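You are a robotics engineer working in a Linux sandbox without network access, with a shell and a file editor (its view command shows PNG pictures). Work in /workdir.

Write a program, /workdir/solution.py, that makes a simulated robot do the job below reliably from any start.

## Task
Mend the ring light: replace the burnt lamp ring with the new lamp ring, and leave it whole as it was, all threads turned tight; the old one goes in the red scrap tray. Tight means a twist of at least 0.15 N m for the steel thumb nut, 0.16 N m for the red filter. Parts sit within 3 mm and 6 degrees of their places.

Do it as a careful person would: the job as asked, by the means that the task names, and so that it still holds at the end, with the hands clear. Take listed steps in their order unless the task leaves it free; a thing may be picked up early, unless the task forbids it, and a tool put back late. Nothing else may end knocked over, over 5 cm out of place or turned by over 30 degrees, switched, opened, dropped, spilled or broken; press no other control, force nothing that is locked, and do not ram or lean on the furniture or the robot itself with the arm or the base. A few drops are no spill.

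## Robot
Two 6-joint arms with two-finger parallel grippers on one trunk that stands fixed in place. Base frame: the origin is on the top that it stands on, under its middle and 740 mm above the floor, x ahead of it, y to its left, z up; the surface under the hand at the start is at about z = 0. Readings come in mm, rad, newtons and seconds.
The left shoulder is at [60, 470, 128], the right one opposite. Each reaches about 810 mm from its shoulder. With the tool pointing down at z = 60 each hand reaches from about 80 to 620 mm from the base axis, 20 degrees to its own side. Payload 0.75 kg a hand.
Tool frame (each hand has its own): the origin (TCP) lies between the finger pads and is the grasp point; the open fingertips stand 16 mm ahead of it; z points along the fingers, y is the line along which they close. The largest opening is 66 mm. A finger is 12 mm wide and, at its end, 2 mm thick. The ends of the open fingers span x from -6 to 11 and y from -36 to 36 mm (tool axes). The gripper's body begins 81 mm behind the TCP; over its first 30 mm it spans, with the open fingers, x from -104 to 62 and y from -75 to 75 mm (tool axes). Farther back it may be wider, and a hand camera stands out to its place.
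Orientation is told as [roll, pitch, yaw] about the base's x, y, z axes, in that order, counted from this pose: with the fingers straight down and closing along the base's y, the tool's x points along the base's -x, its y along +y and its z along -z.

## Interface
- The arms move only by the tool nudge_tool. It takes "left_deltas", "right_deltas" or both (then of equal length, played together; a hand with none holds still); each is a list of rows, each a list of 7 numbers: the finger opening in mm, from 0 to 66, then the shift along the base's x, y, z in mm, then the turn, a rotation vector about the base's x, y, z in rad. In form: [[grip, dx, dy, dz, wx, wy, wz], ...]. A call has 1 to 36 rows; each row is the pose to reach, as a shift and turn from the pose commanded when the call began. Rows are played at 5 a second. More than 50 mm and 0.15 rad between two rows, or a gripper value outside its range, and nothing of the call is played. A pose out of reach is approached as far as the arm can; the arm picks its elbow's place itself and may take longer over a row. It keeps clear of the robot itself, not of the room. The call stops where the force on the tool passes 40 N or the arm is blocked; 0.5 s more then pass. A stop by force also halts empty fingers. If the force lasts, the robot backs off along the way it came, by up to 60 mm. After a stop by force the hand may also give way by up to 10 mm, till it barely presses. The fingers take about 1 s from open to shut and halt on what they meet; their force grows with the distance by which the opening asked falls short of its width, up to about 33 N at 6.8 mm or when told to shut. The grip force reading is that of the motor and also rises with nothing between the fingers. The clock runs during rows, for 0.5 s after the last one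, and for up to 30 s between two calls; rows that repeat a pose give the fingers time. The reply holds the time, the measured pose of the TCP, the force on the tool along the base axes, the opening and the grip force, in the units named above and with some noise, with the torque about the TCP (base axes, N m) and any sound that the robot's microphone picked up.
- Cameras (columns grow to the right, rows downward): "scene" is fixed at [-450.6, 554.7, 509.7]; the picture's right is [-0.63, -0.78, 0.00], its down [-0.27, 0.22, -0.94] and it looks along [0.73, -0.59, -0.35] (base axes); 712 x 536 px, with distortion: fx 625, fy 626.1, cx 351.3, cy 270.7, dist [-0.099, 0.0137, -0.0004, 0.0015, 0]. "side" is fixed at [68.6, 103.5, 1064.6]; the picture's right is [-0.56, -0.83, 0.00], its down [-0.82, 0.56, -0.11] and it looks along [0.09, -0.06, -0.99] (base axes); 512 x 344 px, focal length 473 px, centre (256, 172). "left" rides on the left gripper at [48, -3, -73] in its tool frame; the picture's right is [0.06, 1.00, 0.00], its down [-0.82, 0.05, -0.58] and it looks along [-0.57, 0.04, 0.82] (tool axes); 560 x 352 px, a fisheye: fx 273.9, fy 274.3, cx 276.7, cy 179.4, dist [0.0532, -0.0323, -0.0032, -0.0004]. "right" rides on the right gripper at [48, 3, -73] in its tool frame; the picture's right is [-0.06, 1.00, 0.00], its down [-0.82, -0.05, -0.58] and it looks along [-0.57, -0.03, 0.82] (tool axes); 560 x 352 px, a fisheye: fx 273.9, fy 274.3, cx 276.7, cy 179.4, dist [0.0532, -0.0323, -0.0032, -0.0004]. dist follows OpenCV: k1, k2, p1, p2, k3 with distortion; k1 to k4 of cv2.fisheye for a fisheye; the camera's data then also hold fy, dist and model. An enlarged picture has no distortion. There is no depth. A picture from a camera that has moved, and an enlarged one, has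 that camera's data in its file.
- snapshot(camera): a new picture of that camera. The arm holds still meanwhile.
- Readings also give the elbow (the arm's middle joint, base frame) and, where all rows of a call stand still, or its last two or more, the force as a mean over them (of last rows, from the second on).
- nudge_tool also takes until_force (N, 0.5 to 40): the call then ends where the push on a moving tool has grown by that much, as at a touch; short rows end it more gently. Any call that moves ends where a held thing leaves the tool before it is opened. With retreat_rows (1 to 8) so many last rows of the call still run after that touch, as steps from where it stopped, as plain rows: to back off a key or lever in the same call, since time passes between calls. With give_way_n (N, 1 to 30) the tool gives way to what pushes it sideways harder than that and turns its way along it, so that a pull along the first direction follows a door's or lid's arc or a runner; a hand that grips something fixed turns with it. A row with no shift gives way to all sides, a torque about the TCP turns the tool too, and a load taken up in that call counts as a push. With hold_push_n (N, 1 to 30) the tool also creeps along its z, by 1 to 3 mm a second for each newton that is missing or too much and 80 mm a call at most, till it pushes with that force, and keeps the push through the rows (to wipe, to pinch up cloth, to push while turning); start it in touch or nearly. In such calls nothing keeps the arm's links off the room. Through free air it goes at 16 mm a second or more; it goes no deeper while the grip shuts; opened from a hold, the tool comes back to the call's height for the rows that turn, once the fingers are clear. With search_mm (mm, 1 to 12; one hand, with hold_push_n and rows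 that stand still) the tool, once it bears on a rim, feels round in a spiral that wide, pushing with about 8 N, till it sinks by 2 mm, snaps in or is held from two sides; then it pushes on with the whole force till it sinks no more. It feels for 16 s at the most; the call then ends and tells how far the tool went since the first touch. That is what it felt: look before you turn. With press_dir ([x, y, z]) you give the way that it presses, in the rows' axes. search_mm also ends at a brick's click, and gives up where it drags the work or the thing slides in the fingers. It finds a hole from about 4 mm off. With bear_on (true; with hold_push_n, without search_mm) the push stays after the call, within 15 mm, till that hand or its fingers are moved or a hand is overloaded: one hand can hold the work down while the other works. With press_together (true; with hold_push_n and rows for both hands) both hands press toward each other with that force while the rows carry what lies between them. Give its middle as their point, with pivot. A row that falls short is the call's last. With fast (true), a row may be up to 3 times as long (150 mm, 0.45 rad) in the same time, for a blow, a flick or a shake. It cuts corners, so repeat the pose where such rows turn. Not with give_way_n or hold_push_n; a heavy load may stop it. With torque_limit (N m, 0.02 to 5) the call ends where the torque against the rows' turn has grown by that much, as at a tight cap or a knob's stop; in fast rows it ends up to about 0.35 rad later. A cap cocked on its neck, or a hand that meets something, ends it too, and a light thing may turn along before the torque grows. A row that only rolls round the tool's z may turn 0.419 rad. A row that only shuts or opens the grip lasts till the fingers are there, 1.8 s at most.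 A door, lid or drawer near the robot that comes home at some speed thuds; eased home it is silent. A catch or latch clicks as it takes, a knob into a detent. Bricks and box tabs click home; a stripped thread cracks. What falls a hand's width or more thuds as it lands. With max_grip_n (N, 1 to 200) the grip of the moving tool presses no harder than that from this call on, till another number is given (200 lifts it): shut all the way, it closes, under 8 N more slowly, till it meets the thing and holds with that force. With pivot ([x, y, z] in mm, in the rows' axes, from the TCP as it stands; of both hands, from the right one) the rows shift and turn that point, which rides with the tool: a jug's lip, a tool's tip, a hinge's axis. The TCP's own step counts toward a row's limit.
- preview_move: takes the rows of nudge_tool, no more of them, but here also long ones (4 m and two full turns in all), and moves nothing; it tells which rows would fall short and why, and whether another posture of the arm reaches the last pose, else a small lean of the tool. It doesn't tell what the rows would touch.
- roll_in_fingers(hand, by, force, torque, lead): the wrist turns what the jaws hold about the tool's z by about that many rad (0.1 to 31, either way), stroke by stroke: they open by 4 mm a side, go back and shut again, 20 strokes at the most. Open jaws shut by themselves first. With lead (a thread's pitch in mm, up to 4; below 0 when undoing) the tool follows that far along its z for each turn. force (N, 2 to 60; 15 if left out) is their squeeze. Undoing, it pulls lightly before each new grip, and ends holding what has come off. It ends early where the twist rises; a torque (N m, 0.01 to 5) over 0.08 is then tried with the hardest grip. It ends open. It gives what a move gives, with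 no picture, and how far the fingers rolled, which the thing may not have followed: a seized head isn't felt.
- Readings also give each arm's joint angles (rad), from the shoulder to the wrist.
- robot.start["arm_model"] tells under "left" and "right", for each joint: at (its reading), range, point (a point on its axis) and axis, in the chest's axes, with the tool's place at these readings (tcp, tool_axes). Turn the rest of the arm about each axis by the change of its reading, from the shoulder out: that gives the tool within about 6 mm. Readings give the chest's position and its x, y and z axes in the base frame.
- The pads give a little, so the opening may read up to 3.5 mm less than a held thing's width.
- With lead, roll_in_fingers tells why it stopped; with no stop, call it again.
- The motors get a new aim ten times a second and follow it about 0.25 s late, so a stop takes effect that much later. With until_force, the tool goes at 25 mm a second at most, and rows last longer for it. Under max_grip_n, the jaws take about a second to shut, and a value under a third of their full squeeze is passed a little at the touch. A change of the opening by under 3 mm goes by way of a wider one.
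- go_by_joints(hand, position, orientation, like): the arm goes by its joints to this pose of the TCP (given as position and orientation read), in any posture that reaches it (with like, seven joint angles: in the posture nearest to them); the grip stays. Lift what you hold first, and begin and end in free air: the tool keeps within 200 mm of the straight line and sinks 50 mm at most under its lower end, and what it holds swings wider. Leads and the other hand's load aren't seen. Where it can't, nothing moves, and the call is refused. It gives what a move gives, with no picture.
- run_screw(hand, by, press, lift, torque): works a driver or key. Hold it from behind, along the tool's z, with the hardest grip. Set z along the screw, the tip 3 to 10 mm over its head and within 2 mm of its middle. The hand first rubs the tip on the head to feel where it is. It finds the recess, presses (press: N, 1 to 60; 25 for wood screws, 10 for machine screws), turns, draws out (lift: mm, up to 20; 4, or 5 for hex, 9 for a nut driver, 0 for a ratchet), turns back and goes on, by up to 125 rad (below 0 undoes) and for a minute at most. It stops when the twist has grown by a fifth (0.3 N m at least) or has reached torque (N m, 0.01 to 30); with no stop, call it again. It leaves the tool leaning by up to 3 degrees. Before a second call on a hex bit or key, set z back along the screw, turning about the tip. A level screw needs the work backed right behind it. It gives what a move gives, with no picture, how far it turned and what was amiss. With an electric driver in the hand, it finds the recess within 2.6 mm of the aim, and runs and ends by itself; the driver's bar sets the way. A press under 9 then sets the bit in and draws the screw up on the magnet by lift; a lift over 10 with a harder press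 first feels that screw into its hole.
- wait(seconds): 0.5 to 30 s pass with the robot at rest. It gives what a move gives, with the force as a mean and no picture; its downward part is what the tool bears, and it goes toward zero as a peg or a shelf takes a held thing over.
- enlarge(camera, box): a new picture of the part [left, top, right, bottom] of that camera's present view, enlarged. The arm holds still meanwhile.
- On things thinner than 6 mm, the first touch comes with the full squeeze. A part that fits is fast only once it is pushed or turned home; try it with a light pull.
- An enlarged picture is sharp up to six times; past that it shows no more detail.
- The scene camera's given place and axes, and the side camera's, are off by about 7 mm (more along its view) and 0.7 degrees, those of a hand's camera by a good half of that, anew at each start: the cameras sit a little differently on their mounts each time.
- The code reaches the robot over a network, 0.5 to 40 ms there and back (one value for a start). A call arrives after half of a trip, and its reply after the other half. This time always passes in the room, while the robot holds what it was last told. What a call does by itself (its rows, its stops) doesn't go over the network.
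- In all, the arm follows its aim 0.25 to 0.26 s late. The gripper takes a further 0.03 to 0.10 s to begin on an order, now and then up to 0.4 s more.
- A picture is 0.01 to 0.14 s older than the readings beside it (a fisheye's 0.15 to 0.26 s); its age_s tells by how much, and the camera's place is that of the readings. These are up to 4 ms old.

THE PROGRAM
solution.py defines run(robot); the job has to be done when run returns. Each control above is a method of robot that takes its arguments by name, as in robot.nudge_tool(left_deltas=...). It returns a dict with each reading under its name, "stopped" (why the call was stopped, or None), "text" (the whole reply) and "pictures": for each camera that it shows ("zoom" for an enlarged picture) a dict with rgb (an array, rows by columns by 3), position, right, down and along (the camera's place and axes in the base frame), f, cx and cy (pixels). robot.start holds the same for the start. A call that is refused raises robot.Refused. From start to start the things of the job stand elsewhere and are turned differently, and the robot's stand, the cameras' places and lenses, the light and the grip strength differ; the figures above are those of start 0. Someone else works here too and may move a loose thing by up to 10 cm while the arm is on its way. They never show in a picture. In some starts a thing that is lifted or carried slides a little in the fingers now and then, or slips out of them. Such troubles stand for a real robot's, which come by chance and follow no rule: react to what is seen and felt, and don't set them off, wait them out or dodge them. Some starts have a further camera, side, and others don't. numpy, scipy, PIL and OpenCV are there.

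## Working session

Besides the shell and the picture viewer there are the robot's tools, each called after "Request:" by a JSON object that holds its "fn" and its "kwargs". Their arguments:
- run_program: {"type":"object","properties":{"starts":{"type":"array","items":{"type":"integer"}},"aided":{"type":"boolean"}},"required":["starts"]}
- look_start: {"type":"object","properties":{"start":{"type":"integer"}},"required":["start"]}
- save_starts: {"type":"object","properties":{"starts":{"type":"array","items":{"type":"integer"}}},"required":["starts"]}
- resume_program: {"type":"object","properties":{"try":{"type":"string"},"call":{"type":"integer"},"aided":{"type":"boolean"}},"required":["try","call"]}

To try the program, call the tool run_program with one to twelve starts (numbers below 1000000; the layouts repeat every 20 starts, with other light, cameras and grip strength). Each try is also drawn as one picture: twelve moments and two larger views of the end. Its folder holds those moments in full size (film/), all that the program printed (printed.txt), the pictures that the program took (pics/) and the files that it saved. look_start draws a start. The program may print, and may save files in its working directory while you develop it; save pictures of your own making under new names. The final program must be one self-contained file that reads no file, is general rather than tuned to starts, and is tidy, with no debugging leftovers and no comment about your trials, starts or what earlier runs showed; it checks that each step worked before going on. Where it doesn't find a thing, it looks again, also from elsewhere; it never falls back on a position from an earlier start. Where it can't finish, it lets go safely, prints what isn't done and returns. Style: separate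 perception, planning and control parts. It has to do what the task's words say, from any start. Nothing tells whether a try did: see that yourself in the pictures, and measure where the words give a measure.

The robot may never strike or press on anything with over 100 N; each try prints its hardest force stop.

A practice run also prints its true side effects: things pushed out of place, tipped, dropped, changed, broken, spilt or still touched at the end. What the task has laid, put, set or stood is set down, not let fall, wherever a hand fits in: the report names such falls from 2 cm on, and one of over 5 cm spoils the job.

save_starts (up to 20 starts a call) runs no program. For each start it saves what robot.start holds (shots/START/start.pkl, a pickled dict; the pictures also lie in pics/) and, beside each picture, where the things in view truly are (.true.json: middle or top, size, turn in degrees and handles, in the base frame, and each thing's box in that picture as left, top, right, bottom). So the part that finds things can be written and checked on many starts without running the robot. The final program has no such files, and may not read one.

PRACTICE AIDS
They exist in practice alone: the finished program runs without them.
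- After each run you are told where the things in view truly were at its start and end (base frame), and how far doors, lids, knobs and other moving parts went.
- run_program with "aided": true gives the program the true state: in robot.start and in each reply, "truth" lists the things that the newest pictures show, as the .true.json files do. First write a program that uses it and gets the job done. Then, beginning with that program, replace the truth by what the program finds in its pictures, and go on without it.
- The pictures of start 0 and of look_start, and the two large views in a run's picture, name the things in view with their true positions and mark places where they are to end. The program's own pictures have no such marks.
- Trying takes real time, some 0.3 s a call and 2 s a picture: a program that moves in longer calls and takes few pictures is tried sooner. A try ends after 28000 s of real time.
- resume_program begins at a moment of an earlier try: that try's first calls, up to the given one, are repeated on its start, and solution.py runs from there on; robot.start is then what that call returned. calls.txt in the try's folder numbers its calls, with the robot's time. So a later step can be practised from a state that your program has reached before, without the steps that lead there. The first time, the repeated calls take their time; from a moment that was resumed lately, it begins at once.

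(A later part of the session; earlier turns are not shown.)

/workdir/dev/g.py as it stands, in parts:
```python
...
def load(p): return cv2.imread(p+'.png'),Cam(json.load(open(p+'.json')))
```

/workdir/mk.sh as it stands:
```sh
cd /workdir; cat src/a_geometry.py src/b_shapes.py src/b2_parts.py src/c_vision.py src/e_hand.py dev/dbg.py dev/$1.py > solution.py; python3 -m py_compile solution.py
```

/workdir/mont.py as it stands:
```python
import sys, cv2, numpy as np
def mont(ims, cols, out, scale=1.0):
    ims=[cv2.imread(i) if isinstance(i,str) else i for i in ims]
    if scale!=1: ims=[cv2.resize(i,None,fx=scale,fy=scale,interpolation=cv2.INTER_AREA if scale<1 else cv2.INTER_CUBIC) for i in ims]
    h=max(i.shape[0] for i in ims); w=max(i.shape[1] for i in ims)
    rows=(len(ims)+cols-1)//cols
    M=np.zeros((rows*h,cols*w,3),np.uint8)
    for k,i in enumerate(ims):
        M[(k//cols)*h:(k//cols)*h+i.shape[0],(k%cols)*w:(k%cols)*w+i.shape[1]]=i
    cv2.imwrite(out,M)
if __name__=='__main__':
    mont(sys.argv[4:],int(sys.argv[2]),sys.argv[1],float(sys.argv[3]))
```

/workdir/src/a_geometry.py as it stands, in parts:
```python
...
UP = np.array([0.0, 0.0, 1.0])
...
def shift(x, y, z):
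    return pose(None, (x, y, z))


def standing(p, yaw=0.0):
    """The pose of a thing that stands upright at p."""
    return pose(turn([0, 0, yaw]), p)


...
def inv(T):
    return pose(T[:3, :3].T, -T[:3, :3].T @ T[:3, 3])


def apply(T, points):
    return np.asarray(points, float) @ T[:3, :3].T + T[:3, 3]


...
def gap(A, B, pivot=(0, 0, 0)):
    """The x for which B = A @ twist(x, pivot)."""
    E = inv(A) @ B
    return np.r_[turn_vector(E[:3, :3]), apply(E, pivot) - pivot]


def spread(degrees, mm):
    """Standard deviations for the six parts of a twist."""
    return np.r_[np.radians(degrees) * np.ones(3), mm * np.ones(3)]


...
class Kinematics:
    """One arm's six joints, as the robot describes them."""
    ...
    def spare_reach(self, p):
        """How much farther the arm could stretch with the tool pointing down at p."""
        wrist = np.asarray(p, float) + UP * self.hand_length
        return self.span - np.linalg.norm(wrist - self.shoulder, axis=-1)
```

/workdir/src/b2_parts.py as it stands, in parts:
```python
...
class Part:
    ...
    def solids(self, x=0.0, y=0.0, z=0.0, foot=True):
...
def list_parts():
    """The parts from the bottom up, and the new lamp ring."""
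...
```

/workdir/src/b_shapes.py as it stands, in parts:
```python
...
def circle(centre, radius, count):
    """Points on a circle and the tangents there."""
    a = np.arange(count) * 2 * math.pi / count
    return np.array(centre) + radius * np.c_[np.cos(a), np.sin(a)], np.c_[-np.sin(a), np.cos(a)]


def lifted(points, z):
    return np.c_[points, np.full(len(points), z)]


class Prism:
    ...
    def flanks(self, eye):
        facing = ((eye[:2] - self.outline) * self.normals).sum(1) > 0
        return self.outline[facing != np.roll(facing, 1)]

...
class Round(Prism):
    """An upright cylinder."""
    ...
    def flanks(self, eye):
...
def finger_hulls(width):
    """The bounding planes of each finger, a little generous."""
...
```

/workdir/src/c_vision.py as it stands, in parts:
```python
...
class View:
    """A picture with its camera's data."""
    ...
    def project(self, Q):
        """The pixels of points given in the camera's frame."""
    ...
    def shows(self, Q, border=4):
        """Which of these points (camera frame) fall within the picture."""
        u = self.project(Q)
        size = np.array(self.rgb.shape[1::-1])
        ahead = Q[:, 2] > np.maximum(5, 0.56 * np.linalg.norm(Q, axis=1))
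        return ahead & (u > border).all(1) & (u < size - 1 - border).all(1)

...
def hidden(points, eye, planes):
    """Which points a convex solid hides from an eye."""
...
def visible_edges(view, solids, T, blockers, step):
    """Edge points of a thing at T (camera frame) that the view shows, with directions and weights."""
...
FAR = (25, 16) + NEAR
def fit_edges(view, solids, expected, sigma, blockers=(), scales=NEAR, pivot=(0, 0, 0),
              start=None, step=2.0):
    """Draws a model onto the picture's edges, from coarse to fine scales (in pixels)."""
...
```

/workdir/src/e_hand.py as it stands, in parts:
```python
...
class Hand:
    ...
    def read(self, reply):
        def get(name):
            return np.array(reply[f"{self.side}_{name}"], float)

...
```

```bash
cd /workdir; tail -n 92 runs/010*/log.txt | grep -v '^  go' | cut -c1-165; ls runs/010*/pics | grep png | tr '\n' ' '
```

```text
    t290 [319.13 221.41  35.47] yaw 86 w 22.5 F [-2.1  2.9 -0.8] M [-0.12 -0.08  0.01] [([262.0, 221.0, 8.0], 169.0, 0), ([321.0, 221.0, 21.0], 163.0, 0)]
    t292 [321.   219.54  22.64] yaw 86 w 22.5 F [-3.4  3.1  0.6] M [-0.01  0.09  0.04] [([262.0, 221.0, 8.0], 169.0, 0), ([323.0, 219.0, 8.0], 163.0, 0)]
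    t293 [321.42 219.16  23.4 ] yaw 86 w 38.2 F [-3.1  2.5 -0.8] M [-0.16 -0.11 -0.03] [([262.0, 221.0, 8.0], 169.0, 0), ([323.0, 219.0, 8.0], 163.0, 0)]
    t296 [ 60.56 139.96 168.79] yaw 86 w 38.2 F [ 2.5 -1.9  0.2] M [0.11 0.12 0.04] [([262.0, 221.0, 8.0], 169.0, 0), ([323.0, 219.0, 8.0], 163.0, 0)]
look 0.88 innov [-0.26  0.16  0.31  0.3   1.09  0.4 ] tcp [  0.02  -4.52 164.22] tilt [0.28 0.26]
look 0.88 innov [ 0.13 -0.14 -0.29 -0.14 -0.28 -0.07] tcp [  1.39  -2.13 139.29] tilt [-0.31 -0.04]
look 0.89 innov [-0.13  0.19  0.24 -0.52 -0.4   0.58] tcp [  0.27  -2.51 126.15] tilt [0.3  0.23]
    t312 [ 0.03  0.02 -0.53] yaw -90 w 51.1 F [-0.1  0.4  0.6] M [ 0.01  0.04 -0.02] [([261.0, 80.0, 113.0], -90.0, 0)]
look 0.89 innov [-0.   -0.02  0.04 -0.23  0.43 -1.14] tcp [  0.46  -2.95 168.45] tilt [-0.05  0.12]
    t314 [  0.46  -2.95 168.45] yaw -90 w 51.1 F [ 0.4  1.2 -2.7] M [-0.16 -0.02 -0.03] [([261.0, 80.0, 154.0], -90.0, 0)]
    t319 [118.79 259.75  30.66] yaw -90 w 51.1 F [-0.7 -1.   0. ] M [0.13 0.09 0.06] [([120.0, 267.0, 16.0], -90.0, 0)]
    t321 [120.74 259.79  17.51] yaw -90 w 50.7 F [-2.8  7.  21.2] M [0.31 0.15 0.01] [([122.0, 268.0, 4.0], -90.0, 0)]
    t322 [122.44 259.19  17.48] yaw -90 w 66.1 F [ 1.3 -1.5  0.3] M [ 0.03  0.01 -0.02] [([122.0, 268.0, 4.0], -90.0, 0)]
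    t325 [-140.61  180.34  169.45] yaw -90 w 66.1 F [-0.7  0.7 -0.8] M [ 0.04 -0.04 -0.04] [([122.0, 268.0, 4.0], -90.0, 0)]
look 0.77 innov [-0.06 -0.13  0.05  1.03  0.61  0.77] tcp [ -1.23  -3.98 164.17] tilt [-0.27  0.08]
look 0.78 innov [ 0.02  0.2  -0.1  -0.62 -0.75 -0.  ] tcp [  0.9   -1.9  129.37] tilt [-0.04  0.52]
look 0.77 innov [ 0.09 -0.25 -0.12  0.83  0.2   0.26] tcp [ -1.16  -3.54 116.48] tilt [-0.35 -0.  ]
    t341 [-0.3  -0.55 -0.82] yaw -90 w 50.8 F [ 1.7 -2.7  0.8] M [0.14 0.14 0.  ] [([261.0, 80.0, 103.0], -90.0, 0)]
look 0.76 innov [ 0.05  0.52  0.27 -0.88  0.1  -1.42] tcp [ -0.36  -3.11 169.12] tilt [0.41 0.23]
    t344 [ -0.36  -3.11 169.12] yaw -90 w 50.8 F [-1.5  1.9 -2.1] M [-0.17 -0.01 -0.01] [([260.0, 80.0, 155.0], -90.0, 0)]
    t348 [229.73 288.22  31.25] yaw -90 w 50.8 F [-0.2 -1.2 -1.2] M [ 0.1   0.05 -0.01] [([228.0, 293.0, 18.0], -90.0, 0)]
    t350 [230.27 288.36  17.86] yaw -90 w 50.8 F [-2.6  2.8  9.5] M [-0.05 -0.13  0.03] [([229.0, 294.0, 5.0], -89.0, 0)]
    t351 [230.25 288.38  17.49] yaw -89 w 66.0 F [ 0.9  0.2 -1.8] M [-0.1  -0.02  0.05] [([229.0, 294.0, 5.0], -89.0, 0)]
    t354 [-30.32 211.7  169.78] yaw -90 w 66.0 F [-0.5  0.6 -1.2] M [-0.09 -0.07  0.05] [([229.0, 294.0, 5.0], -89.0, 0)]
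look 0.71 innov [ 0.15 -0.24 -0.27  1.14  0.58  0.48] tcp [  0.23  -2.65 163.95] tilt [-0.23 -0.21]
look 0.69 innov [-0.07  0.12  0.16 -1.24 -0.73  0.51] tcp [  1.35  -2.62 120.51] tilt [ 0.25 -0.15]
look 0.66 innov [-0.07 -0.15 -0.13  1.33  0.16  0.41] tcp [ -0.9   -3.34 107.02] tilt [-0.18  0.14]
    t370 [-0.96 -0.97 -0.32] yaw -90 w 51.1 F [ 0.9 -2.3  2.2] M [0.16 0.13 0.02] [([260.0, 79.0, 93.0], -90.0, 0)]
look 0.81 innov [ 0.04 -0.17 -0.03 -1.13  0.2  -1.62] tcp [  0.63  -4.27 169.88] tilt [-0.34  0.14]
    t373 [  0.63  -4.27 169.88] yaw -90 w 51.1 F [-0.6  0.9 -2.2] M [-0.21 -0.05  0.03] [([260.0, 79.0, 155.0], -89.0, 1)]
    t378 [310.97 289.95  33.09] yaw -90 w 51.1 F [-0.3 -0.3 -0.3] M [-0.03  0.04  0.05] [([312.0, 295.0, 19.0], -89.0, 0)]
    t380 [309.12 289.13  18.68] yaw -91 w 51.1 F [-4.8  2.   5.2] M [-0.07 -0.05 -0.03] [([309.0, 294.0, 5.0], -90.0, 0)]
    t381 [309.02 289.01  18.61] yaw -91 w 66.0 F [ 0.  -1.4 -1.6] M [-0.1  -0.15 -0.02] [([309.0, 293.0, 5.0], -90.0, 0)]
    t384 [ 50.38 210.37 170.2 ] yaw -90 w 66.0 F [ 0.1 -1.1 -0.3] M [0.07 0.09 0.  ] [([309.0, 293.0, 5.0], -90.0, 0)]
look 0.75 innov [-0.25  0.17  0.23  0.73 -0.89  0.9 ] tcp [ -2.58  -2.35 162.46] tilt [0.05 0.4 ]
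look 0.74 innov [ 0.16 -0.14 -0.23 -0.12 -0.25  0.34] tcp [  0.08  -2.25 107.48] tilt [-0.16 -0.1 ]
look 0.72 innov [ 0.13  0.24 -0.13 -1.63  0.03  0.03] tcp [ 1.85 -2.63 96.81] tilt [ 0.4 -0.5]
    t401 [0.06 0.45 1.47] yaw -90 w 50.9 F [-1.5  3.1 -0.2] M [-0.18 -0.11  0.02] [([260.0, 80.0, 82.0], -90.0, 0)]
look 0.85 innov [-0.08 -0.33  0.19  1.34  1.91 -1.35] tcp [  1.01  -3.99 169.1 ] tilt [-0.49  0.34]
    t405 [  1.01  -3.99 169.1 ] yaw -90 w 50.9 F [ 0.9 -1.  -0.8] M [-0.05  0.05  0.02] [([261.0, 79.0, 153.0], -90.0, 1)]
    t410 [229.9  370.33  31.6 ] yaw -90 w 50.9 F [-0.7  0.1 -1.9] M [-0.04 -0.13 -0.03] [([230.0, 374.0, 16.0], -89.0, 0)]
    t412 [231.49 369.36  17.57] yaw -90 w 50.9 F [-6.2  3.4 11.2] M [-0.04 -0.05  0.03] [([232.0, 374.0, 6.0], -90.0, 0)]
    t413 [231.86 369.34  17.51] yaw -90 w 65.9 F [-1.3  0.6 -1.5] M [ 0.01  0.01 -0.05] [([232.0, 374.0, 6.0], -90.0, 0)]
    t416 [-32.34 290.3  170.91] yaw -90 w 65.9 F [-2.3  1.  -1.7] M [-0.11 -0.11  0.  ] [([232.0, 374.0, 6.0], -90.0, 0)]
look 0.80 innov [ 0.04  0.1  -0.01  0.51 -0.31  0.3 ] tcp [ -1.6   -3.67 162.29] tilt [-0.11  0.23]
look 0.75 innov [-0.05 -0.   -0.15 -1.2  -1.73  0.58] tcp [ 1.8  -1.13 95.65] tilt [-0.01  0.08]
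look 0.71 innov [-0.16 -0.01  0.09  1.04 -0.02  0.09] tcp [-0.78 -3.59 82.21] tilt [0.03 0.15]
    t434 [ 0.01 -0.55  0.38] yaw -90 w 50.9 F [-1.7  3.4  0.4] M [-0.12 -0.04  0.  ] [([261.0, 80.0, 69.0], -90.0, 0)]
look 0.89 innov [ 0.06 -0.12  0.03 -0.81  1.39 -0.67] tcp [  1.07  -4.49 167.33] tilt [-0.33  0.04]
    t438 [  1.07  -4.49 167.33] yaw -90 w 50.9 F [-0.3 -0.6 -1.8] M [-0.07 -0.05 -0.01] [([261.0, 80.0, 153.0], -90.0, 0)]
    t443 [310.06 368.89  31.79] yaw -90 w 50.9 F [ 1.1 -0.4  0.2] M [0.02 0.13 0.04] [([311.0, 373.0, 19.0], -89.0, 1)]
    t444 [311.39 370.17  19.82] yaw -90 w 50.9 F [-6.5  1.5  8.6] M [ 0.05  0.03 -0.03] [([312.0, 375.0, 7.0], -90.0, 0)]
    t445 [311.92 370.56  19.54] yaw -90 w 65.9 F [-0.8  0.  -2.4] M [-0.13 -0.16  0.  ] [([312.0, 374.0, 7.0], -90.0, 0)]
    t449 [ 48.26 291.06 169.29] yaw -90 w 65.9 F [ 0.  -0.6  0.7] M [0.11 0.15 0.01] [([312.0, 374.0, 7.0], -90.0, 0)]
look 0.79 innov [-0.16  0.73  0.01  0.43 -0.8   1.22] tcp [-63.38   0.28 165.46] tilt [0.43 0.88]
look 0.82 innov [ 0.05 -0.23 -0.06  1.14 -0.64  0.07] tcp [-92.58  -0.59 147.09] tilt [-0.27  0.13]
look 0.73 innov [ 0.55 -0.16  0.06 -1.92  0.31 -1.06] tcp [  4.95  92.25 160.06] tilt [ 0.12 -0.2 ]
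look 0.71 innov [-0.16  0.17 -0.12  1.67  0.61  0.75] tcp [-51.59  49.9  170.14] tilt [0.04 0.04]
look 0.84 innov [ 0.08 -0.32  0.05 -1.1  -0.06 -0.77] tcp [  2.02  -0.33 170.7 ] tilt [-0.26 -0.19]
look 0.79 innov [-0.25 -0.03  0.08 -0.15  0.31  0.74] tcp [  0.41  -0.88 157.28] tilt [-0.03  0.43]
000_left.png 000_right.png 000_scene.png 000_side.png 003_zoom.png 007_zoom.png 010_zoom.png 013_zoom.png 017_zoom.png 019_zoom.png 021_zoom.png 051_zoom.png 052_zoom.png 059_zoom.png 067_zoom.png 074_zoom.png 077_zoom.png 109_zoom.png 110_zoom.png 117_zoom.png 125_zoom.png 127_zoom.png 130_zoom.png 159_zoom.png 160_zoom.png 166_zoom.png 171_zoom.png 173_zoom.png 175_zoom.png 181_zoom.png 182_zoom.png 189_zoom.png 196_zoom.png 201_zoom.png 203_zoom.png 207_zoom.png 208_zoom.png 214_zoom.png 222_zoom.png 225_zoom.png 227_zoom.png 233_zoom.png 234_zoom.png 240_zoom.png 244_zoom.png 251_zoom.png 254_zoom.png 259_zoom.png 260_zoom.png 266_zoom.png 273_zoom.png 276_zoom.png 281_zoom.png 285_zoom.png 286_zoom.png 293_zoom.png 297_zoom.png 299_zoom.png 301_zoom.png 304_zoom.png 306_zoom.png 308_zoom.png 310_zoom.png 311_zoom.png 
```

```bash
cd /workdir; P=runs/010_start0/pics; python3 mont.py v/a.png 3 0.75 $P/297_zoom.png $P/299_zoom.png $P/301_zoom.png $P/306_zoom.png $P/310_zoom.png $P/311_zoom.png; python3 -c "
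from PIL import Image; print(Image.open('$P/297_zoom.png').size, Image.open('v/a.png').size)"
```

```text
(560, 560) (1602, 840)
```

View /workdir/v/a.png

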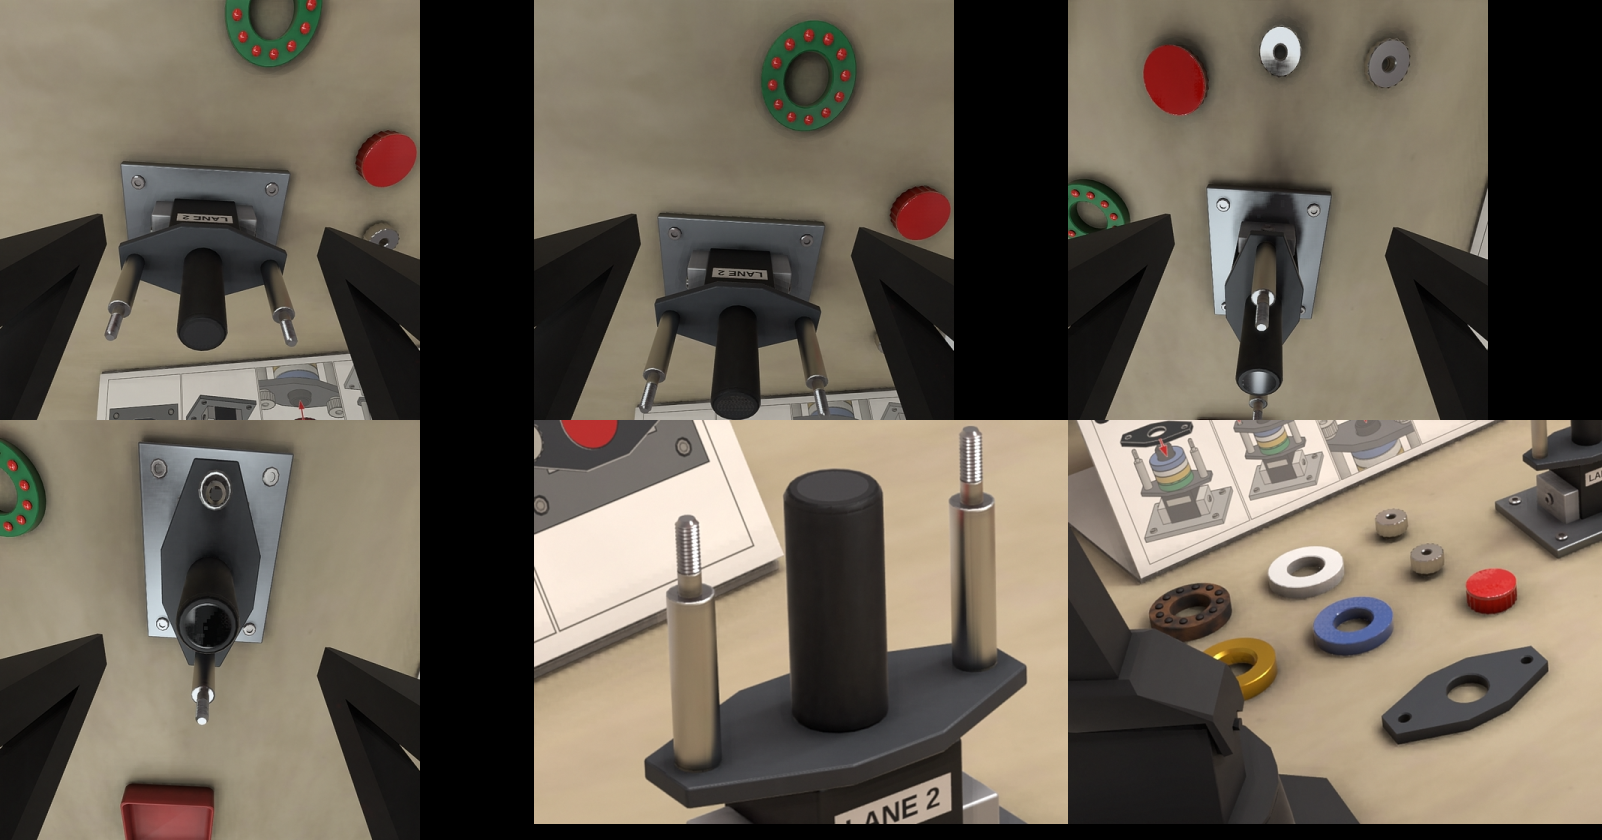

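```bash
cd /workdir; cat > dev/t10.py <<'EOF'
import pickle,numpy as np,cv2
L=pickle.load(open('runs/010_start0/log.pkl','rb'))
for tag in('held','table'):
    ims=[l['rgb'][...,::-1] for l in L if l['tag']==tag]
    cv2.imwrite(f'v/{tag}.png',cv2.resize(np.vstack([np.hstack(ims[:4]),np.hstack(ims[4:8])]),None,fx=.72,fy=.72,interpolation=cv2.INTER_AREA))
EOF
python3 dev/t10.py
```

```text
(no output)
```

View /workdir/v/held.png

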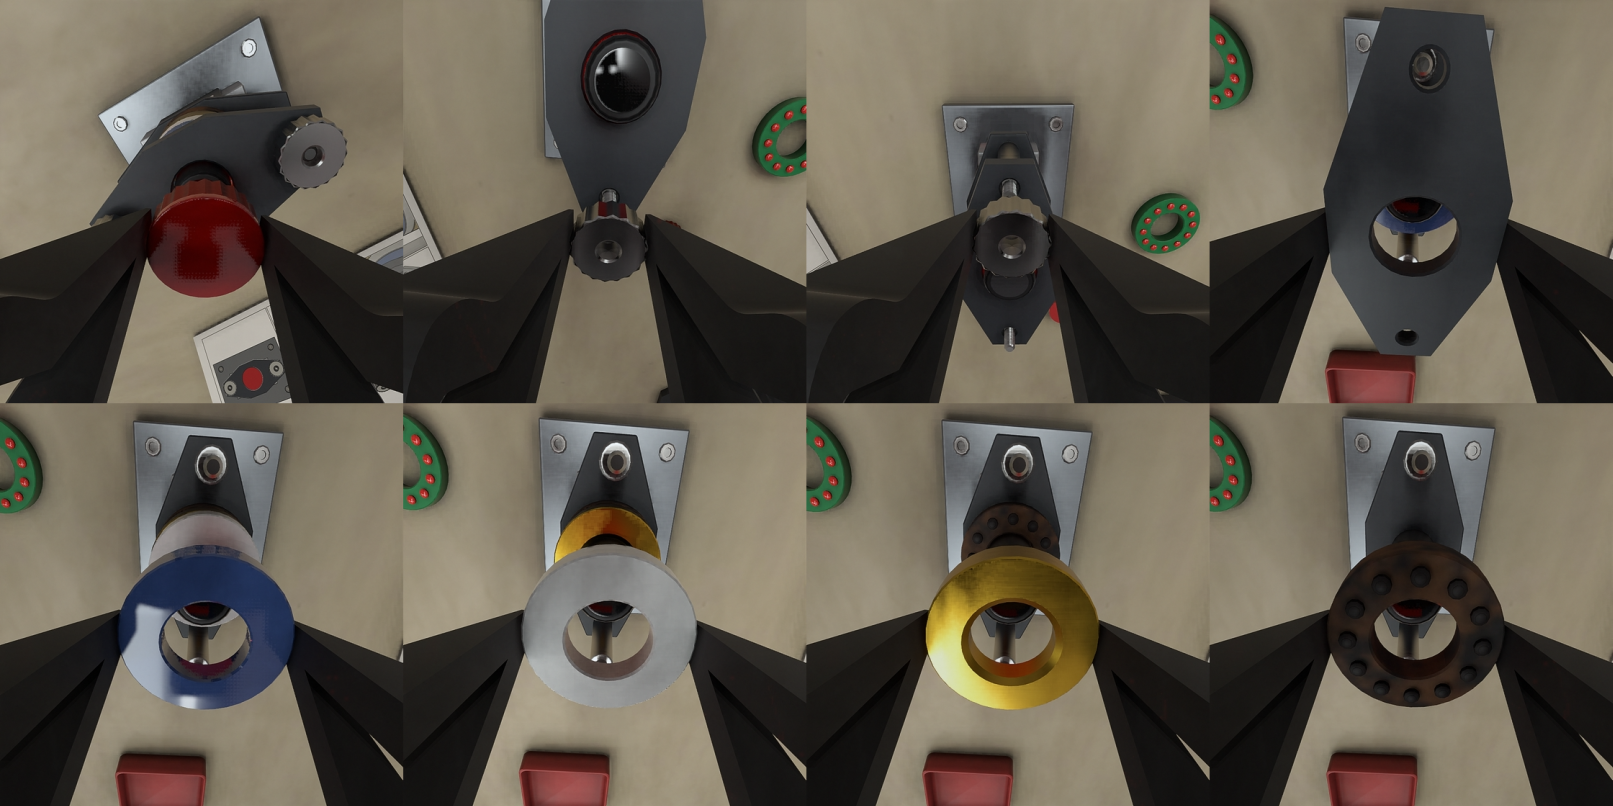

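View /workdir/v/table.png

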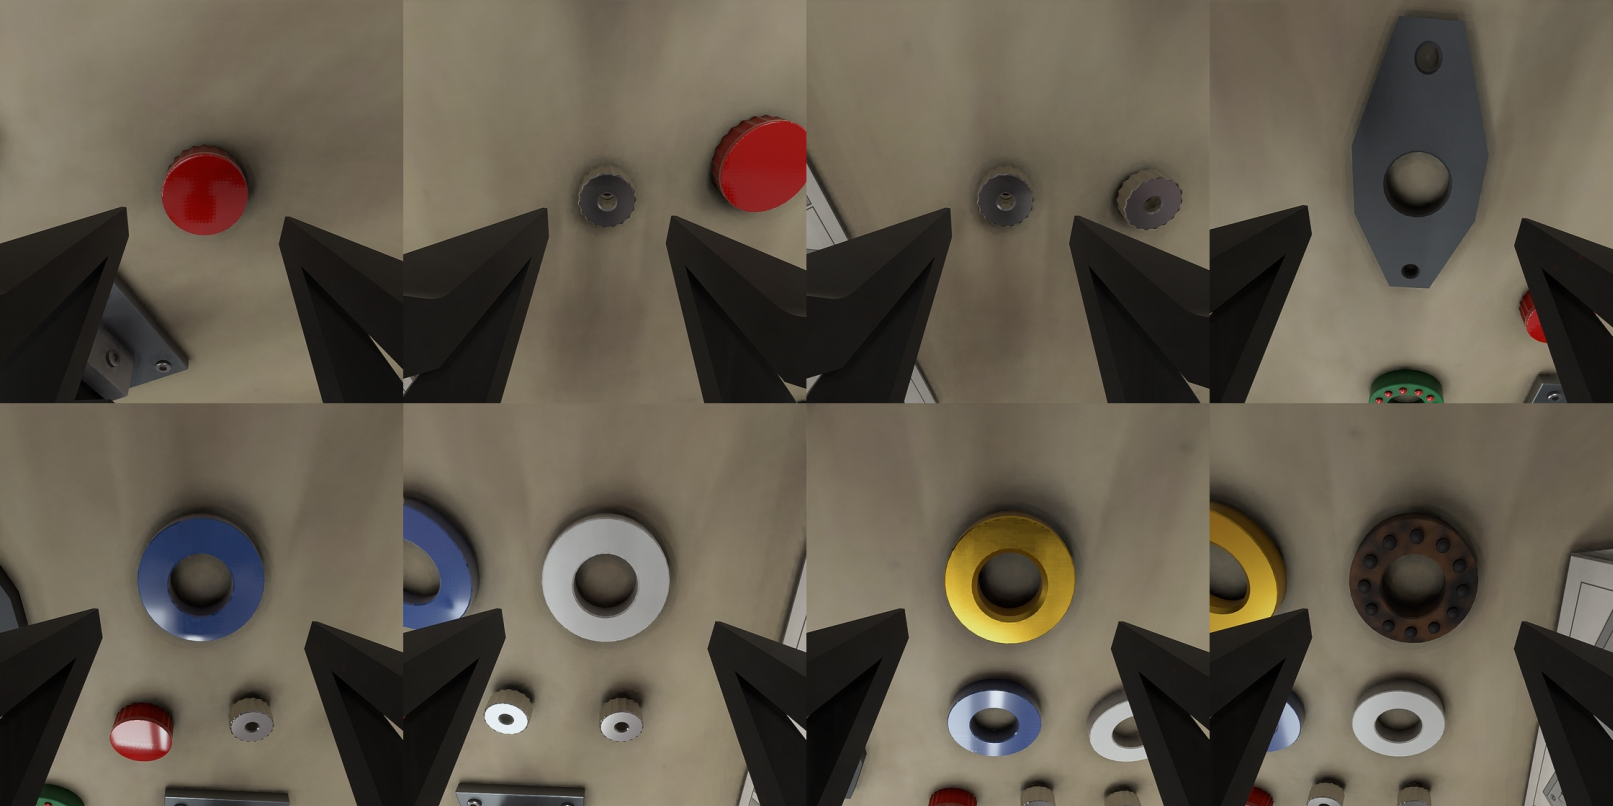

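```bash
cd /workdir; cat > dev/lib.py <<'EOF'
import pickle,sys,os
os.chdir('/workdir')
for f in sorted(os.listdir('src')):
    if f.endswith('.py'): exec(open('src/'+f).read())
np.set_printoptions(precision=2,suppress=True,linewidth=170)
def mkview(l):
    v=View(dict(rgb=l['rgb'],f=l['f'][0],fy=l['f'][1],cx=l['c'][0],cy=l['c'][1],right=[1,0,0],down=[0,1,0],along=[0,0,1],position=[0,0,0],model=l.get('model'),dist=l.get('dist')))
    v.fingers=[p@l['M'] for p in finger_hulls(l['width'])]; return v
def draw(view,solids,T,blockers=(),im=None,col=(0,255,0),k=1):
    if im is None: im=cv2.resize(view.rgb[...,::-1],None,fx=k,fy=k)
    P=visible_edges(view,solids,T,blockers,1.5)[0]
    for u in view.project(apply(T,P)): cv2.circle(im,tuple(np.round((u+.5)*k-.5).astype(int)),0 if k==1 else 1,col,-1)
    return im
def grid(ims,cols,path='v/a.png',k=1):
    h=max(i.shape[0] for i in ims); w=max(i.shape[1] for i in ims); R=-(-len(ims)//cols); o=np.zeros((R*h,cols*w,3),np.uint8)
    for n,i in enumerate(ims): o[n//cols*h:n//cols*h+i.shape[0],n%cols*w:n%cols*w+i.shape[1]]=i
    cv2.imwrite(path,cv2.resize(o,None,fx=k,fy=k,interpolation=cv2.INTER_AREA))
EOF
cat > dev/t11.py <<'EOF'
exec(open('/workdir/dev/lib.py').read())
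L=pickle.load(open('runs/010_start0/log.pkl','rb'))
def strength(v,T,P,D,bl=()):
    Q=apply(T,P); ok=v.shows(Q)
    for b in bl: ok&=~hidden(Q,np.zeros(3),b)
    if ok.sum()<3: return np.zeros(0)
    Q=Q[ok]; u=v.project(Q); a=v.project(Q+.2*D[ok]@T[:3,:3].T)-u; a/=np.linalg.norm(a,axis=1)[:,None]; n=np.c_[a[:,1],-a[:,0]]
    g=lambda s:cv2.remap(v.tone,(u+s*n)[None].astype(np.float32),None,cv2.INTER_LINEAR)[0]
    return np.sqrt(np.linalg.norm(g(.7)-g(-.7),axis=1))
def circ(v,T,c,r,z,half=0):
    p,t=circle(c,r,90); eye=inv(T)[:3,3]; m=np.ones(90,bool) if not half else half*((eye[:2]-p)*(p-c)).sum(1)>0
    return strength(v,T,lifted(p[m],z),lifted(t[m],0),v.fingers)
def peaks(xs,ys,n=4):
    ys=np.array(ys); i=[k for k in range(1,len(ys)-1) if ys[k]>ys[k-1] and ys[k]>=ys[k+1]]; i=sorted(i,key=lambda k:-ys[k])[:n]; return [(round(float(xs[k]),2),round(float(ys[k]),1)) for k in i]
B=[(mkview(l),l['T']) for l in L if l['tag']=='bare']
def flank(c,r,z0,z1):
    o=[]
    for v,T in B:
        for q in Round(r,0,1,c).flanks(inv(T)[:3,3]):
            h=np.arange(z0,z1,1.); o.append(strength(v,T,np.c_[np.tile(q,(len(h),1)),h],np.tile(UP,(len(h),1)),v.fingers))
    return np.concatenate(o).mean()
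rs=np.arange(9,14,.1); print('barrel',peaks(rs,[flank((0,0),r,85,120) for r in rs]))
rs=np.arange(1.5,4.5,.1); print('stud',peaks(rs,[flank((0,43),r,112,124)+flank((0,-43),r,112,124) for r in rs]))
def scan(c,rs,zs,half):
    M=np.array([[np.concatenate([circ(v,T,np.array(cc),r,z,half) for v,T in B for cc in c]).mean() for r in rs] for z in zs])
    mx=(M==ndimage.maximum_filter(M,5)); idx=sorted(zip(*np.nonzero(mx)),key=lambda k:-M[k])[:5]; print([(round(rs[j],2),round(zs[i],1),round(M[i,j],1)) for i,j in idx])
scan([(0,0)],np.arange(7,14,.2),np.arange(116,134,.5),0)
scan([(0,43),(0,-43)],np.arange(.8,4,.2),np.arange(120,136,.5),0)
scan([(0,43),(0,-43)],np.arange(4,7,.2),np.arange(105,112,.5),0)
parts={p.name:p for p in list_parts()}; ims=[]
for l in L:
    if l['tag'] not in('held','table'): continue
    v=mkview(l); p=parts[l['held'][0] if l['tag']=='held' else l['part']]
    T0=inv(l['M'])@l['held'][1] if l['tag']=='held' else l['T']@standing((0,0,0),0)
    if l['tag']=='table': T0=T0@shift(0,3*(p.kind in('ring','clamp')),0)
    S=p.solids()
    for s in S: s.bores=()
    f=fit_edges(v,S,T0,spread(1.5,3),v.fingers if l['tag']=='table' else (),pivot=(0,0,p.height),step=1,scales=FAR)
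    rs=np.arange(2,20,.1); print(l['tag'],p.name,'%.2f'%f.score,gap(T0,f.T,(0,0,p.height))*[57,57,57,1,1,1],peaks(rs,[circ(v,f.T,np.zeros(2),r,p.height).mean() for r in rs],3),peaks(rs,[circ(v,f.T,np.zeros(2),r,0,-1).mean() for r in rs],2))
    if p.kind=='clamp':
        rs=np.arange(2,7,.1)
        for y in(-43,43): print(peaks(rs,[circ(v,f.T,np.array([0,y]),r,8).mean() for r in rs],3))
    ims.append(draw(v,S,f.T))
grid(ims[::2],4,k=.72)
EOF
python3 dev/t11.py
```

```text
Traceback (most recent call last):
  File "/workdir/dev/t11.py", line 1, in <module>
    exec(open('/workdir/dev/lib.py').read())
    ~~~~^^^^^^^^^^^^^^^^^^^^^^^^^^^^^^^^^^^^
  File "<string>", line 4, in <module>
  File "<string>", line 5, in <module>
NameError: name 'block' is not defined
```

View /workdir/v/a.png

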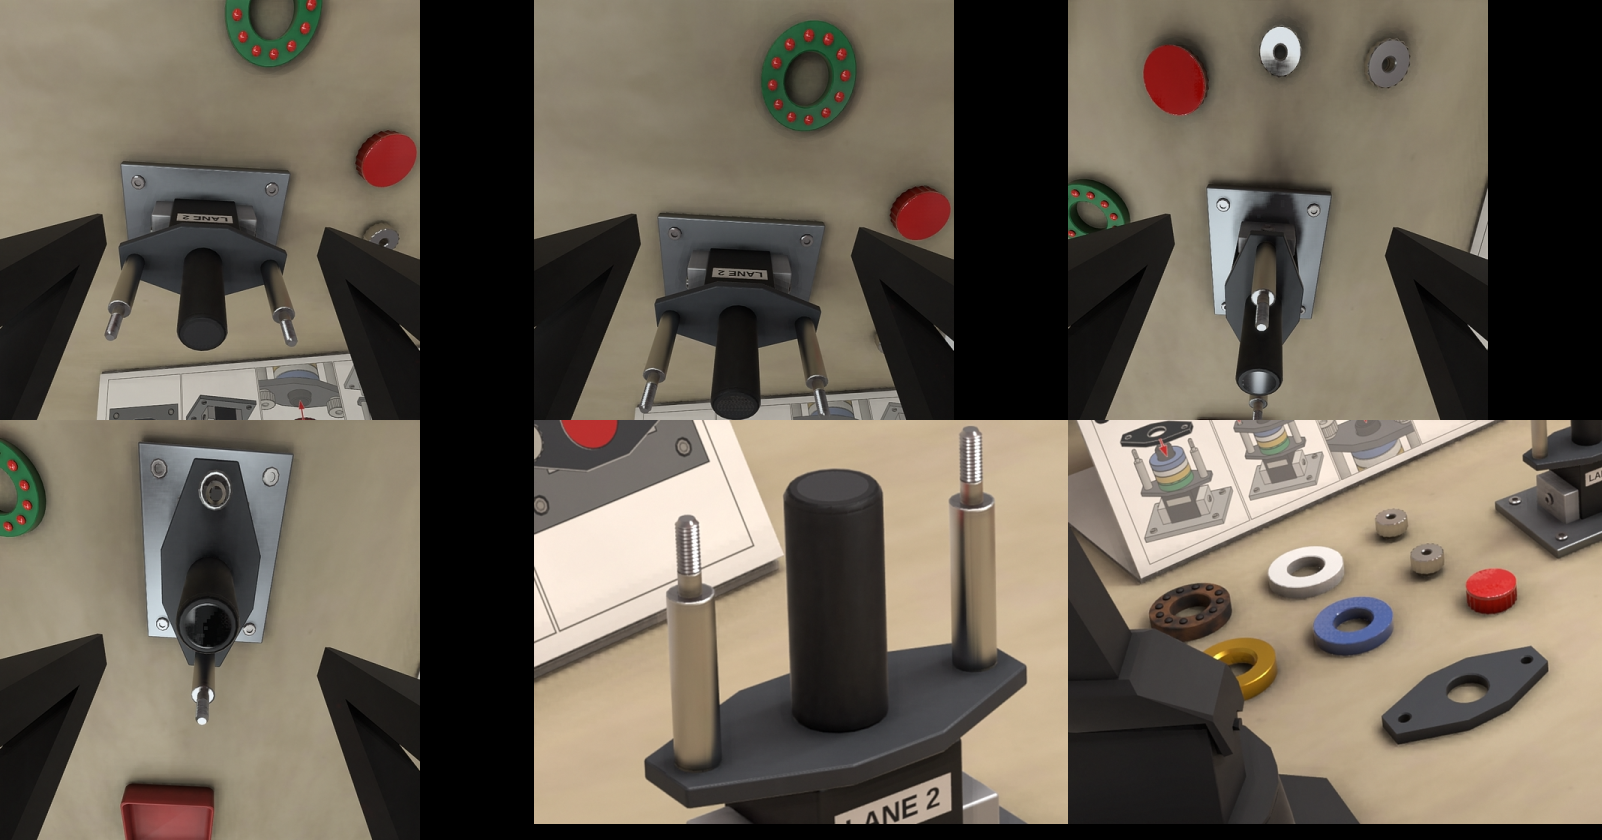

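```bash
cd /workdir; mv src/b2_parts.py src/bb_parts.py; sed -i 's/b2_parts/bb_parts/' mk.sh; python3 dev/t11.py
```

```text
barrel [(12.3, 6.5)]
stud [(3.0, 10.7), (2.3, 9.4), (2.0, 9.2)]
[(np.float64(11.6), np.float64(125.0), np.float32(5.8)), (np.float64(9.0), np.float64(125.5), np.float32(3.7)), (np.float64(7.8), np.float64(128.5), np.float32(3.4)), (np.float64(12.6), np.float64(118.5), np.float32(3.3)), (np.float64(7.0), np.float64(120.5), np.float32(2.3))]
[(np.float64(2.0), np.float64(129.5), np.float64(4.9)), (np.float64(3.0), np.float64(128.0), np.float64(4.4)), (np.float64(3.2), np.float64(123.5), np.float64(4.0)), (np.float64(3.2), np.float64(121.0), np.float64(3.9)), (np.float64(2.0), np.float64(125.0), np.float64(3.7))]
[(np.float64(5.6), np.float64(109.5), np.float32(5.4))]
held red filter 0.76 [-0.27  1.36  0.    0.6  -0.17  0.08] [(17.4, 7.0), (18.8, 2.5), (8.5, 2.2)] [(19.5, 2.2), (19.2, 2.0)]
table red filter 0.78 [ 0.11  2.58 -0.03  1.89 -0.05 -0.91] [(17.3, 6.0), (8.1, 1.9), (9.7, 1.9)] [(17.6, 2.5), (19.1, 2.3)]
held left thumb nut 0.62 [-2.14  0.04  0.   -0.19  0.79 -0.21] [(11.3, 6.0), (4.1, 4.4), (2.9, 3.3)] [(14.2, 2.7), (15.6, 2.5)]
table left thumb nut 0.66 [-1.04 -0.59  0.   -0.54  0.12 -1.62] [(4.0, 5.4), (11.4, 4.8), (3.1, 3.8)] [(3.7, 3.6), (2.8, 2.9)]
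held right thumb nut 0.66 [-2.53 -0.09 -0.    0.01 -0.58 -0.66] [(11.4, 5.1), (4.1, 4.6), (2.9, 3.5)] [(15.3, 2.7), (7.3, 2.5)]
table right thumb nut 0.61 [-1.23 -0.47  0.    1.9   0.68 -2.28] [(4.0, 5.0), (11.4, 4.4), (3.1, 3.9)] [(3.7, 3.7), (4.9, 3.0)]
held lamp clamp 0.96 [ 0.12 -0.04 -0.17  0.04 -0.35 -0.38] [(13.9, 4.6), (13.2, 3.7), (8.7, 3.0)] [(13.6, 8.0), (2.6, 3.4)]
[(4.5, 6.2)]
[(3.8, 4.6), (4.6, 4.3), (3.2, 4.1)]
table lamp clamp 0.80 [ 0.17 -0.08 -0.14  2.81  1.72  1.2 ] [(13.9, 5.4), (13.2, 3.7), (9.2, 2.6)] [(11.5, 3.5), (14.0, 3.2)]
[(4.4, 6.9)]
[(4.6, 5.0), (3.8, 3.0), (2.6, 1.6)]
held polariser ring 0.83 [-0.62 -0.16 -0.   -0.3  -0.68 -0.02] [(13.1, 5.6), (13.9, 3.7), (7.4, 3.2)] [(13.7, 7.0), (4.2, 3.9)]
table polariser ring 0.77 [-0.34 -0.55 -0.03  0.25 -0.48 -0.23] [(13.0, 4.4), (13.8, 3.5), (9.5, 2.9)] [(13.5, 4.8), (9.7, 3.0)]
held diffuser ring 0.63 [ 1.38 -0.7   0.02 -1.07 -1.36  0.09] [(13.7, 5.3), (12.9, 3.2), (7.2, 2.5)] [(13.7, 5.1), (4.2, 4.2)]
table diffuser ring 0.85 [ 0.5  -0.78 -0.01 -1.09  0.66 -0.  ] [(13.1, 6.9), (9.5, 3.3), (11.5, 2.5)] [(13.4, 6.2), (10.7, 3.0)]
held reflector ring 0.84 [-0.63 -0.16 -0.    0.19 -0.61 -0.1 ] [(15.4, 5.1), (13.4, 3.8), (7.3, 2.9)] [(14.5, 5.4), (4.9, 4.0)]
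table reflector ring 0.84 [-1.52  0.59  0.01  1.75  0.15 -0.  ] [(15.3, 5.6), (12.9, 4.5), (9.4, 3.0)] [(13.8, 5.4), (17.6, 3.0)]
held burnt lamp ring 0.69 [-0.97 -0.24  0.01 -0.05  0.07 -0.09] [(13.0, 4.8), (6.9, 3.1), (7.5, 2.8)] [(13.8, 7.5), (5.2, 3.8)]
table burnt lamp ring 0.83 [ 2.17 -0.06  0.    1.21  2.14  0.5 ] [(13.6, 3.5), (12.9, 3.3), (17.2, 2.7)] [(10.0, 2.8), (11.7, 2.8)]
```

```bash
cd /workdir; cat > dev/t12.py <<'EOF'
exec(open('/workdir/dev/lib.py').read())
import json,glob
def things(s):
    d={}
    for f in glob.glob(f'shots/{s}/pics/*.true.json'):
        j=json.load(open(f)); j=j if isinstance(j,list) else j.get('things',j)
        for t in j: d.setdefault(t['name'],t)
    return d
if __name__=='__main__':
  for s in range(20):
    S=pickle.load(open(f'shots/{s}/start.pkl','rb')); K=[Kinematics(S,x) for x in('left','right')]; d=things(s)
    c=np.array(d['red filter']['centre'][:2]); g=np.array(d['lamp ring']['centre'][:2]); t=np.array(d['scrap tray']['centre'][:2]); lf=d['ring light leaflet']
    sp=lambda p,z:'/'.join('%4.0f'%k.spare_reach([*p,z]) for k in K)
    print(s,'light',c,sp(c,162),'nutL',sp(c+[0,43],162),'nutR',sp(c-[0,43],162),'ring',g,sp(g,70),'tray',t,int(d['scrap tray']['yaw']),sp(t,70),'leaf',lf['centre'][:2],int(lf['yaw']),K[0].shoulder.round())
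EOF
python3 dev/t12.py
```

```text
0 light [260.  80.]  109/ -24 nutL  142/ -62 nutR   75/  13 ring [128. 112.]  215/   3 tray [ 230. -220.] -90 -119/ 272 leaf [505.0, 198.0] -80 [ 60. 470. 128.]
1 light [260.  30.]   69/  19 nutL  104/ -18 nutR   33/  55 ring [ 226. -146.]  -48/ 215 tray [ 230. -270.] -90 -167/ 308 leaf [443.0, 60.0] -97 [ 60. 470. 128.]
2 light [310.  30.]   48/  -0 nutL   82/ -36 nutR   14/  35 ring [162.  93.]  190/  16 tray [ 339. -130.] 67  -71/ 144 leaf [601.0, 69.0] -95 [ 60. 470. 128.]
3 light [310.  30.]   48/  -0 nutL   82/ -36 nutR   14/  35 ring [ 153. -113.]   -1/ 211 tray [ 280. -270.] -90 -179/ 276 leaf [573.0, -61.0] -93 [ 60. 470. 128.]
4 light [260.  80.]  109/ -24 nutL  142/ -62 nutR   75/  13 ring [337. 149.]  159/ -87 tray [ 230. -220.] -90 -119/ 272 leaf [507.0, 2.0] -94 [ 60. 470. 128.]
5 light [260.  80.]  109/ -24 nutL  142/ -62 nutR   75/  13 ring [292. -44.]   25/ 100 tray [ 230. -220.] -90 -119/ 272 leaf [507.0, 196.0] -78 [ 60. 470. 128.]
6 light [260.  80.]  109/ -24 nutL  142/ -62 nutR   75/  13 ring [177.  14.]  114/  88 tray [ 230. -220.] -90 -119/ 272 leaf [477.0, 67.0] -85 [ 60. 470. 128.]
7 light [360.  30.]   24/ -22 nutL   56/ -57 nutR   -9/  11 ring [ 323. -118.]  -54/ 144 tray [259.   2.] -87   78/  75 leaf [545.0, -26.0] -103 [ 60. 470. 128.]
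8 light [360. -20.]  -15/  17 nutL   19/ -17 nutR  -49/  49 ring [ 279. -201.] -114/ 231 tray [ 330. -320.] -90 -241/ 266 leaf [619.0, 15.0] -94 [ 60. 470. 128.]
9 light [360.  80.]   61/ -63 nutL   91/ -99 nutR   30/ -28 ring [214.  16.]  106/  77 tray [403. -71.] 27  -50/  61 leaf [653.0, 151.0] -86 [ 60. 470. 128.]
10 light [210.  80.]  127/ -10 nutL  162/ -49 nutR   92/  28 ring [ 81. -75.]   43/ 186 tray [246. -56.] -66   30/ 130 leaf [483.0, 190.0] -84 [ 60. 470. 128.]
11 light [360.  80.]   61/ -63 nutL   91/ -99 nutR   30/ -28 ring [ 200. -213.] -106/ 281 tray [247.  74.] 7  146/  13 leaf [607.0, 148.0] -89 [ 60. 470. 128.]
12 light [260.  80.]  109/ -24 nutL  142/ -62 nutR   75/  13 ring [297. -68.]    1/ 118 tray [ 230. -220.] -90 -119/ 272 leaf [529.0, 113.0] -87 [ 60. 470. 128.]
13 light [260. -20.]   27/  61 nutL   63/  25 nutR  -10/  96 ring [ 359. -178.] -122/ 165 tray [ 216. -227.] -99 -122/ 284 leaf [533.0, -23.0] -96 [ 60. 470. 128.]
14 light [310.  80.]   87/ -42 nutL  118/ -79 nutR   54/  -6 ring [ 89. -94.]   24/ 203 tray [362. -64.] 21  -24/  80 leaf [583.0, -12.0] -85 [ 60. 470. 128.]
15 light [210.  30.]   85/  34 nutL  121/  -4 nutR   48/  71 ring [ 74. 140.]  246/ -20 tray [ 180. -270.] -90 -157/ 333 leaf [400.0, -35.0] -87 [ 60. 470. 128.]
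16 light [260.  30.]   69/  19 nutL  104/ -18 nutR   33/  55 ring [ 212. -101.]   -2/ 182 tray [ 230. -270.] -90 -167/ 308 leaf [465.0, 46.0] -81 [ 60. 470. 128.]
17 light [260.  80.]  109/ -24 nutL  142/ -62 nutR   75/  13 ring [ 142. -128.]  -14/ 227 tray [275. -80.] -85   -1/ 139 leaf [525.0, 3.0] -89 [ 60. 470. 128.]Traceback (most recent call last):
  File "/workdir/dev/t12.py", line 12, in <module>
    c=np.array(d['red filter']['centre'][:2]); g=np.array(d['lamp ring']['centre'][:2]); t=np.array(d['scrap tray']['centre'][:2]); lf=d['ring light leaflet']
                                                                                                    ~^^^^^^^^^^^^^^
KeyError: 'scrap tray'
```

```bash
cd /workdir; cat > dev/t13.py <<'EOF'
exec(open('/workdir/dev/lib.py').read())
ims=[]
for s in range(20):
    S=pickle.load(open(f'shots/{s}/start.pkl','rb')); o=[]
    for c in('left','right'):
        im=S['pictures'][c]['rgb']; m=np.median(im[:120].reshape(-1,3),0); h=cv2.cvtColor(np.float32(m/255)[None,None],cv2.COLOR_RGB2HSV)[0,0]; o.append('%s h%.0f s%.2f'%(m.astype(int),h[0],h[1]))
    print(s,*o)
    if s in(1,5,7,10,11,13,15,18,19): ims.append(S['pictures']['right']['rgb'][...,::-1])
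grid(ims,3,k=.9)
EOF
python3 dev/t13.py; python3 mont.py v/b.png 2 1 shots/15/pics/000_scene.png shots/10/pics/000_side.png
```

```text
0 [129 118  99] h38 s0.23 [169 152 125] h37 s0.26
1 [153 141 117] h40 s0.24 [126 115  98] h36 s0.22
2 [150 134 110] h36 s0.27 [168 151 123] h37 s0.27
3 [153 144 122] h43 s0.20 [141 128 106] h38 s0.25
4 [136 124 105] h37 s0.23 [185 166 140] h35 s0.24
5 [170 151 126] h34 s0.26 [162 160 148] h51 s0.09
6 [151 140 114] h42 s0.25 [177 166 140] h42 s0.21
7 [164 147 120] h37 s0.27 [172 161 132] h43 s0.23
8 [149 140 120] h41 s0.19 [161 151 131] h40 s0.19
9 [147 140 122] h43 s0.17 [146 132 112] h35 s0.23
10 [140 126 105] h36 s0.25 [162 145 119] h36 s0.27
11 [138 124 103] h36 s0.25 [149 137 115] h39 s0.23
12 [147 133 110] h37 s0.25 [150 133 109] h35 s0.27
13 [155 145 137] h27 s0.12 [144 140 122] h49 s0.15
14 [154 134 109] h33 s0.29 [149 130 104] h35 s0.30
15 [164 151 128] h38 s0.22 [161 145 124] h34 s0.23
16 [167 150 125] h36 s0.25 [164 149 126] h36 s0.23
17 [169 150 119] h37 s0.30 [160 144 120] h36 s0.25
18 [163 146 126] h32 s0.23 [191 178 154] h39 s0.19
19 [158 146 122] h40 s0.23 [152 138 117] h36 s0.23
```

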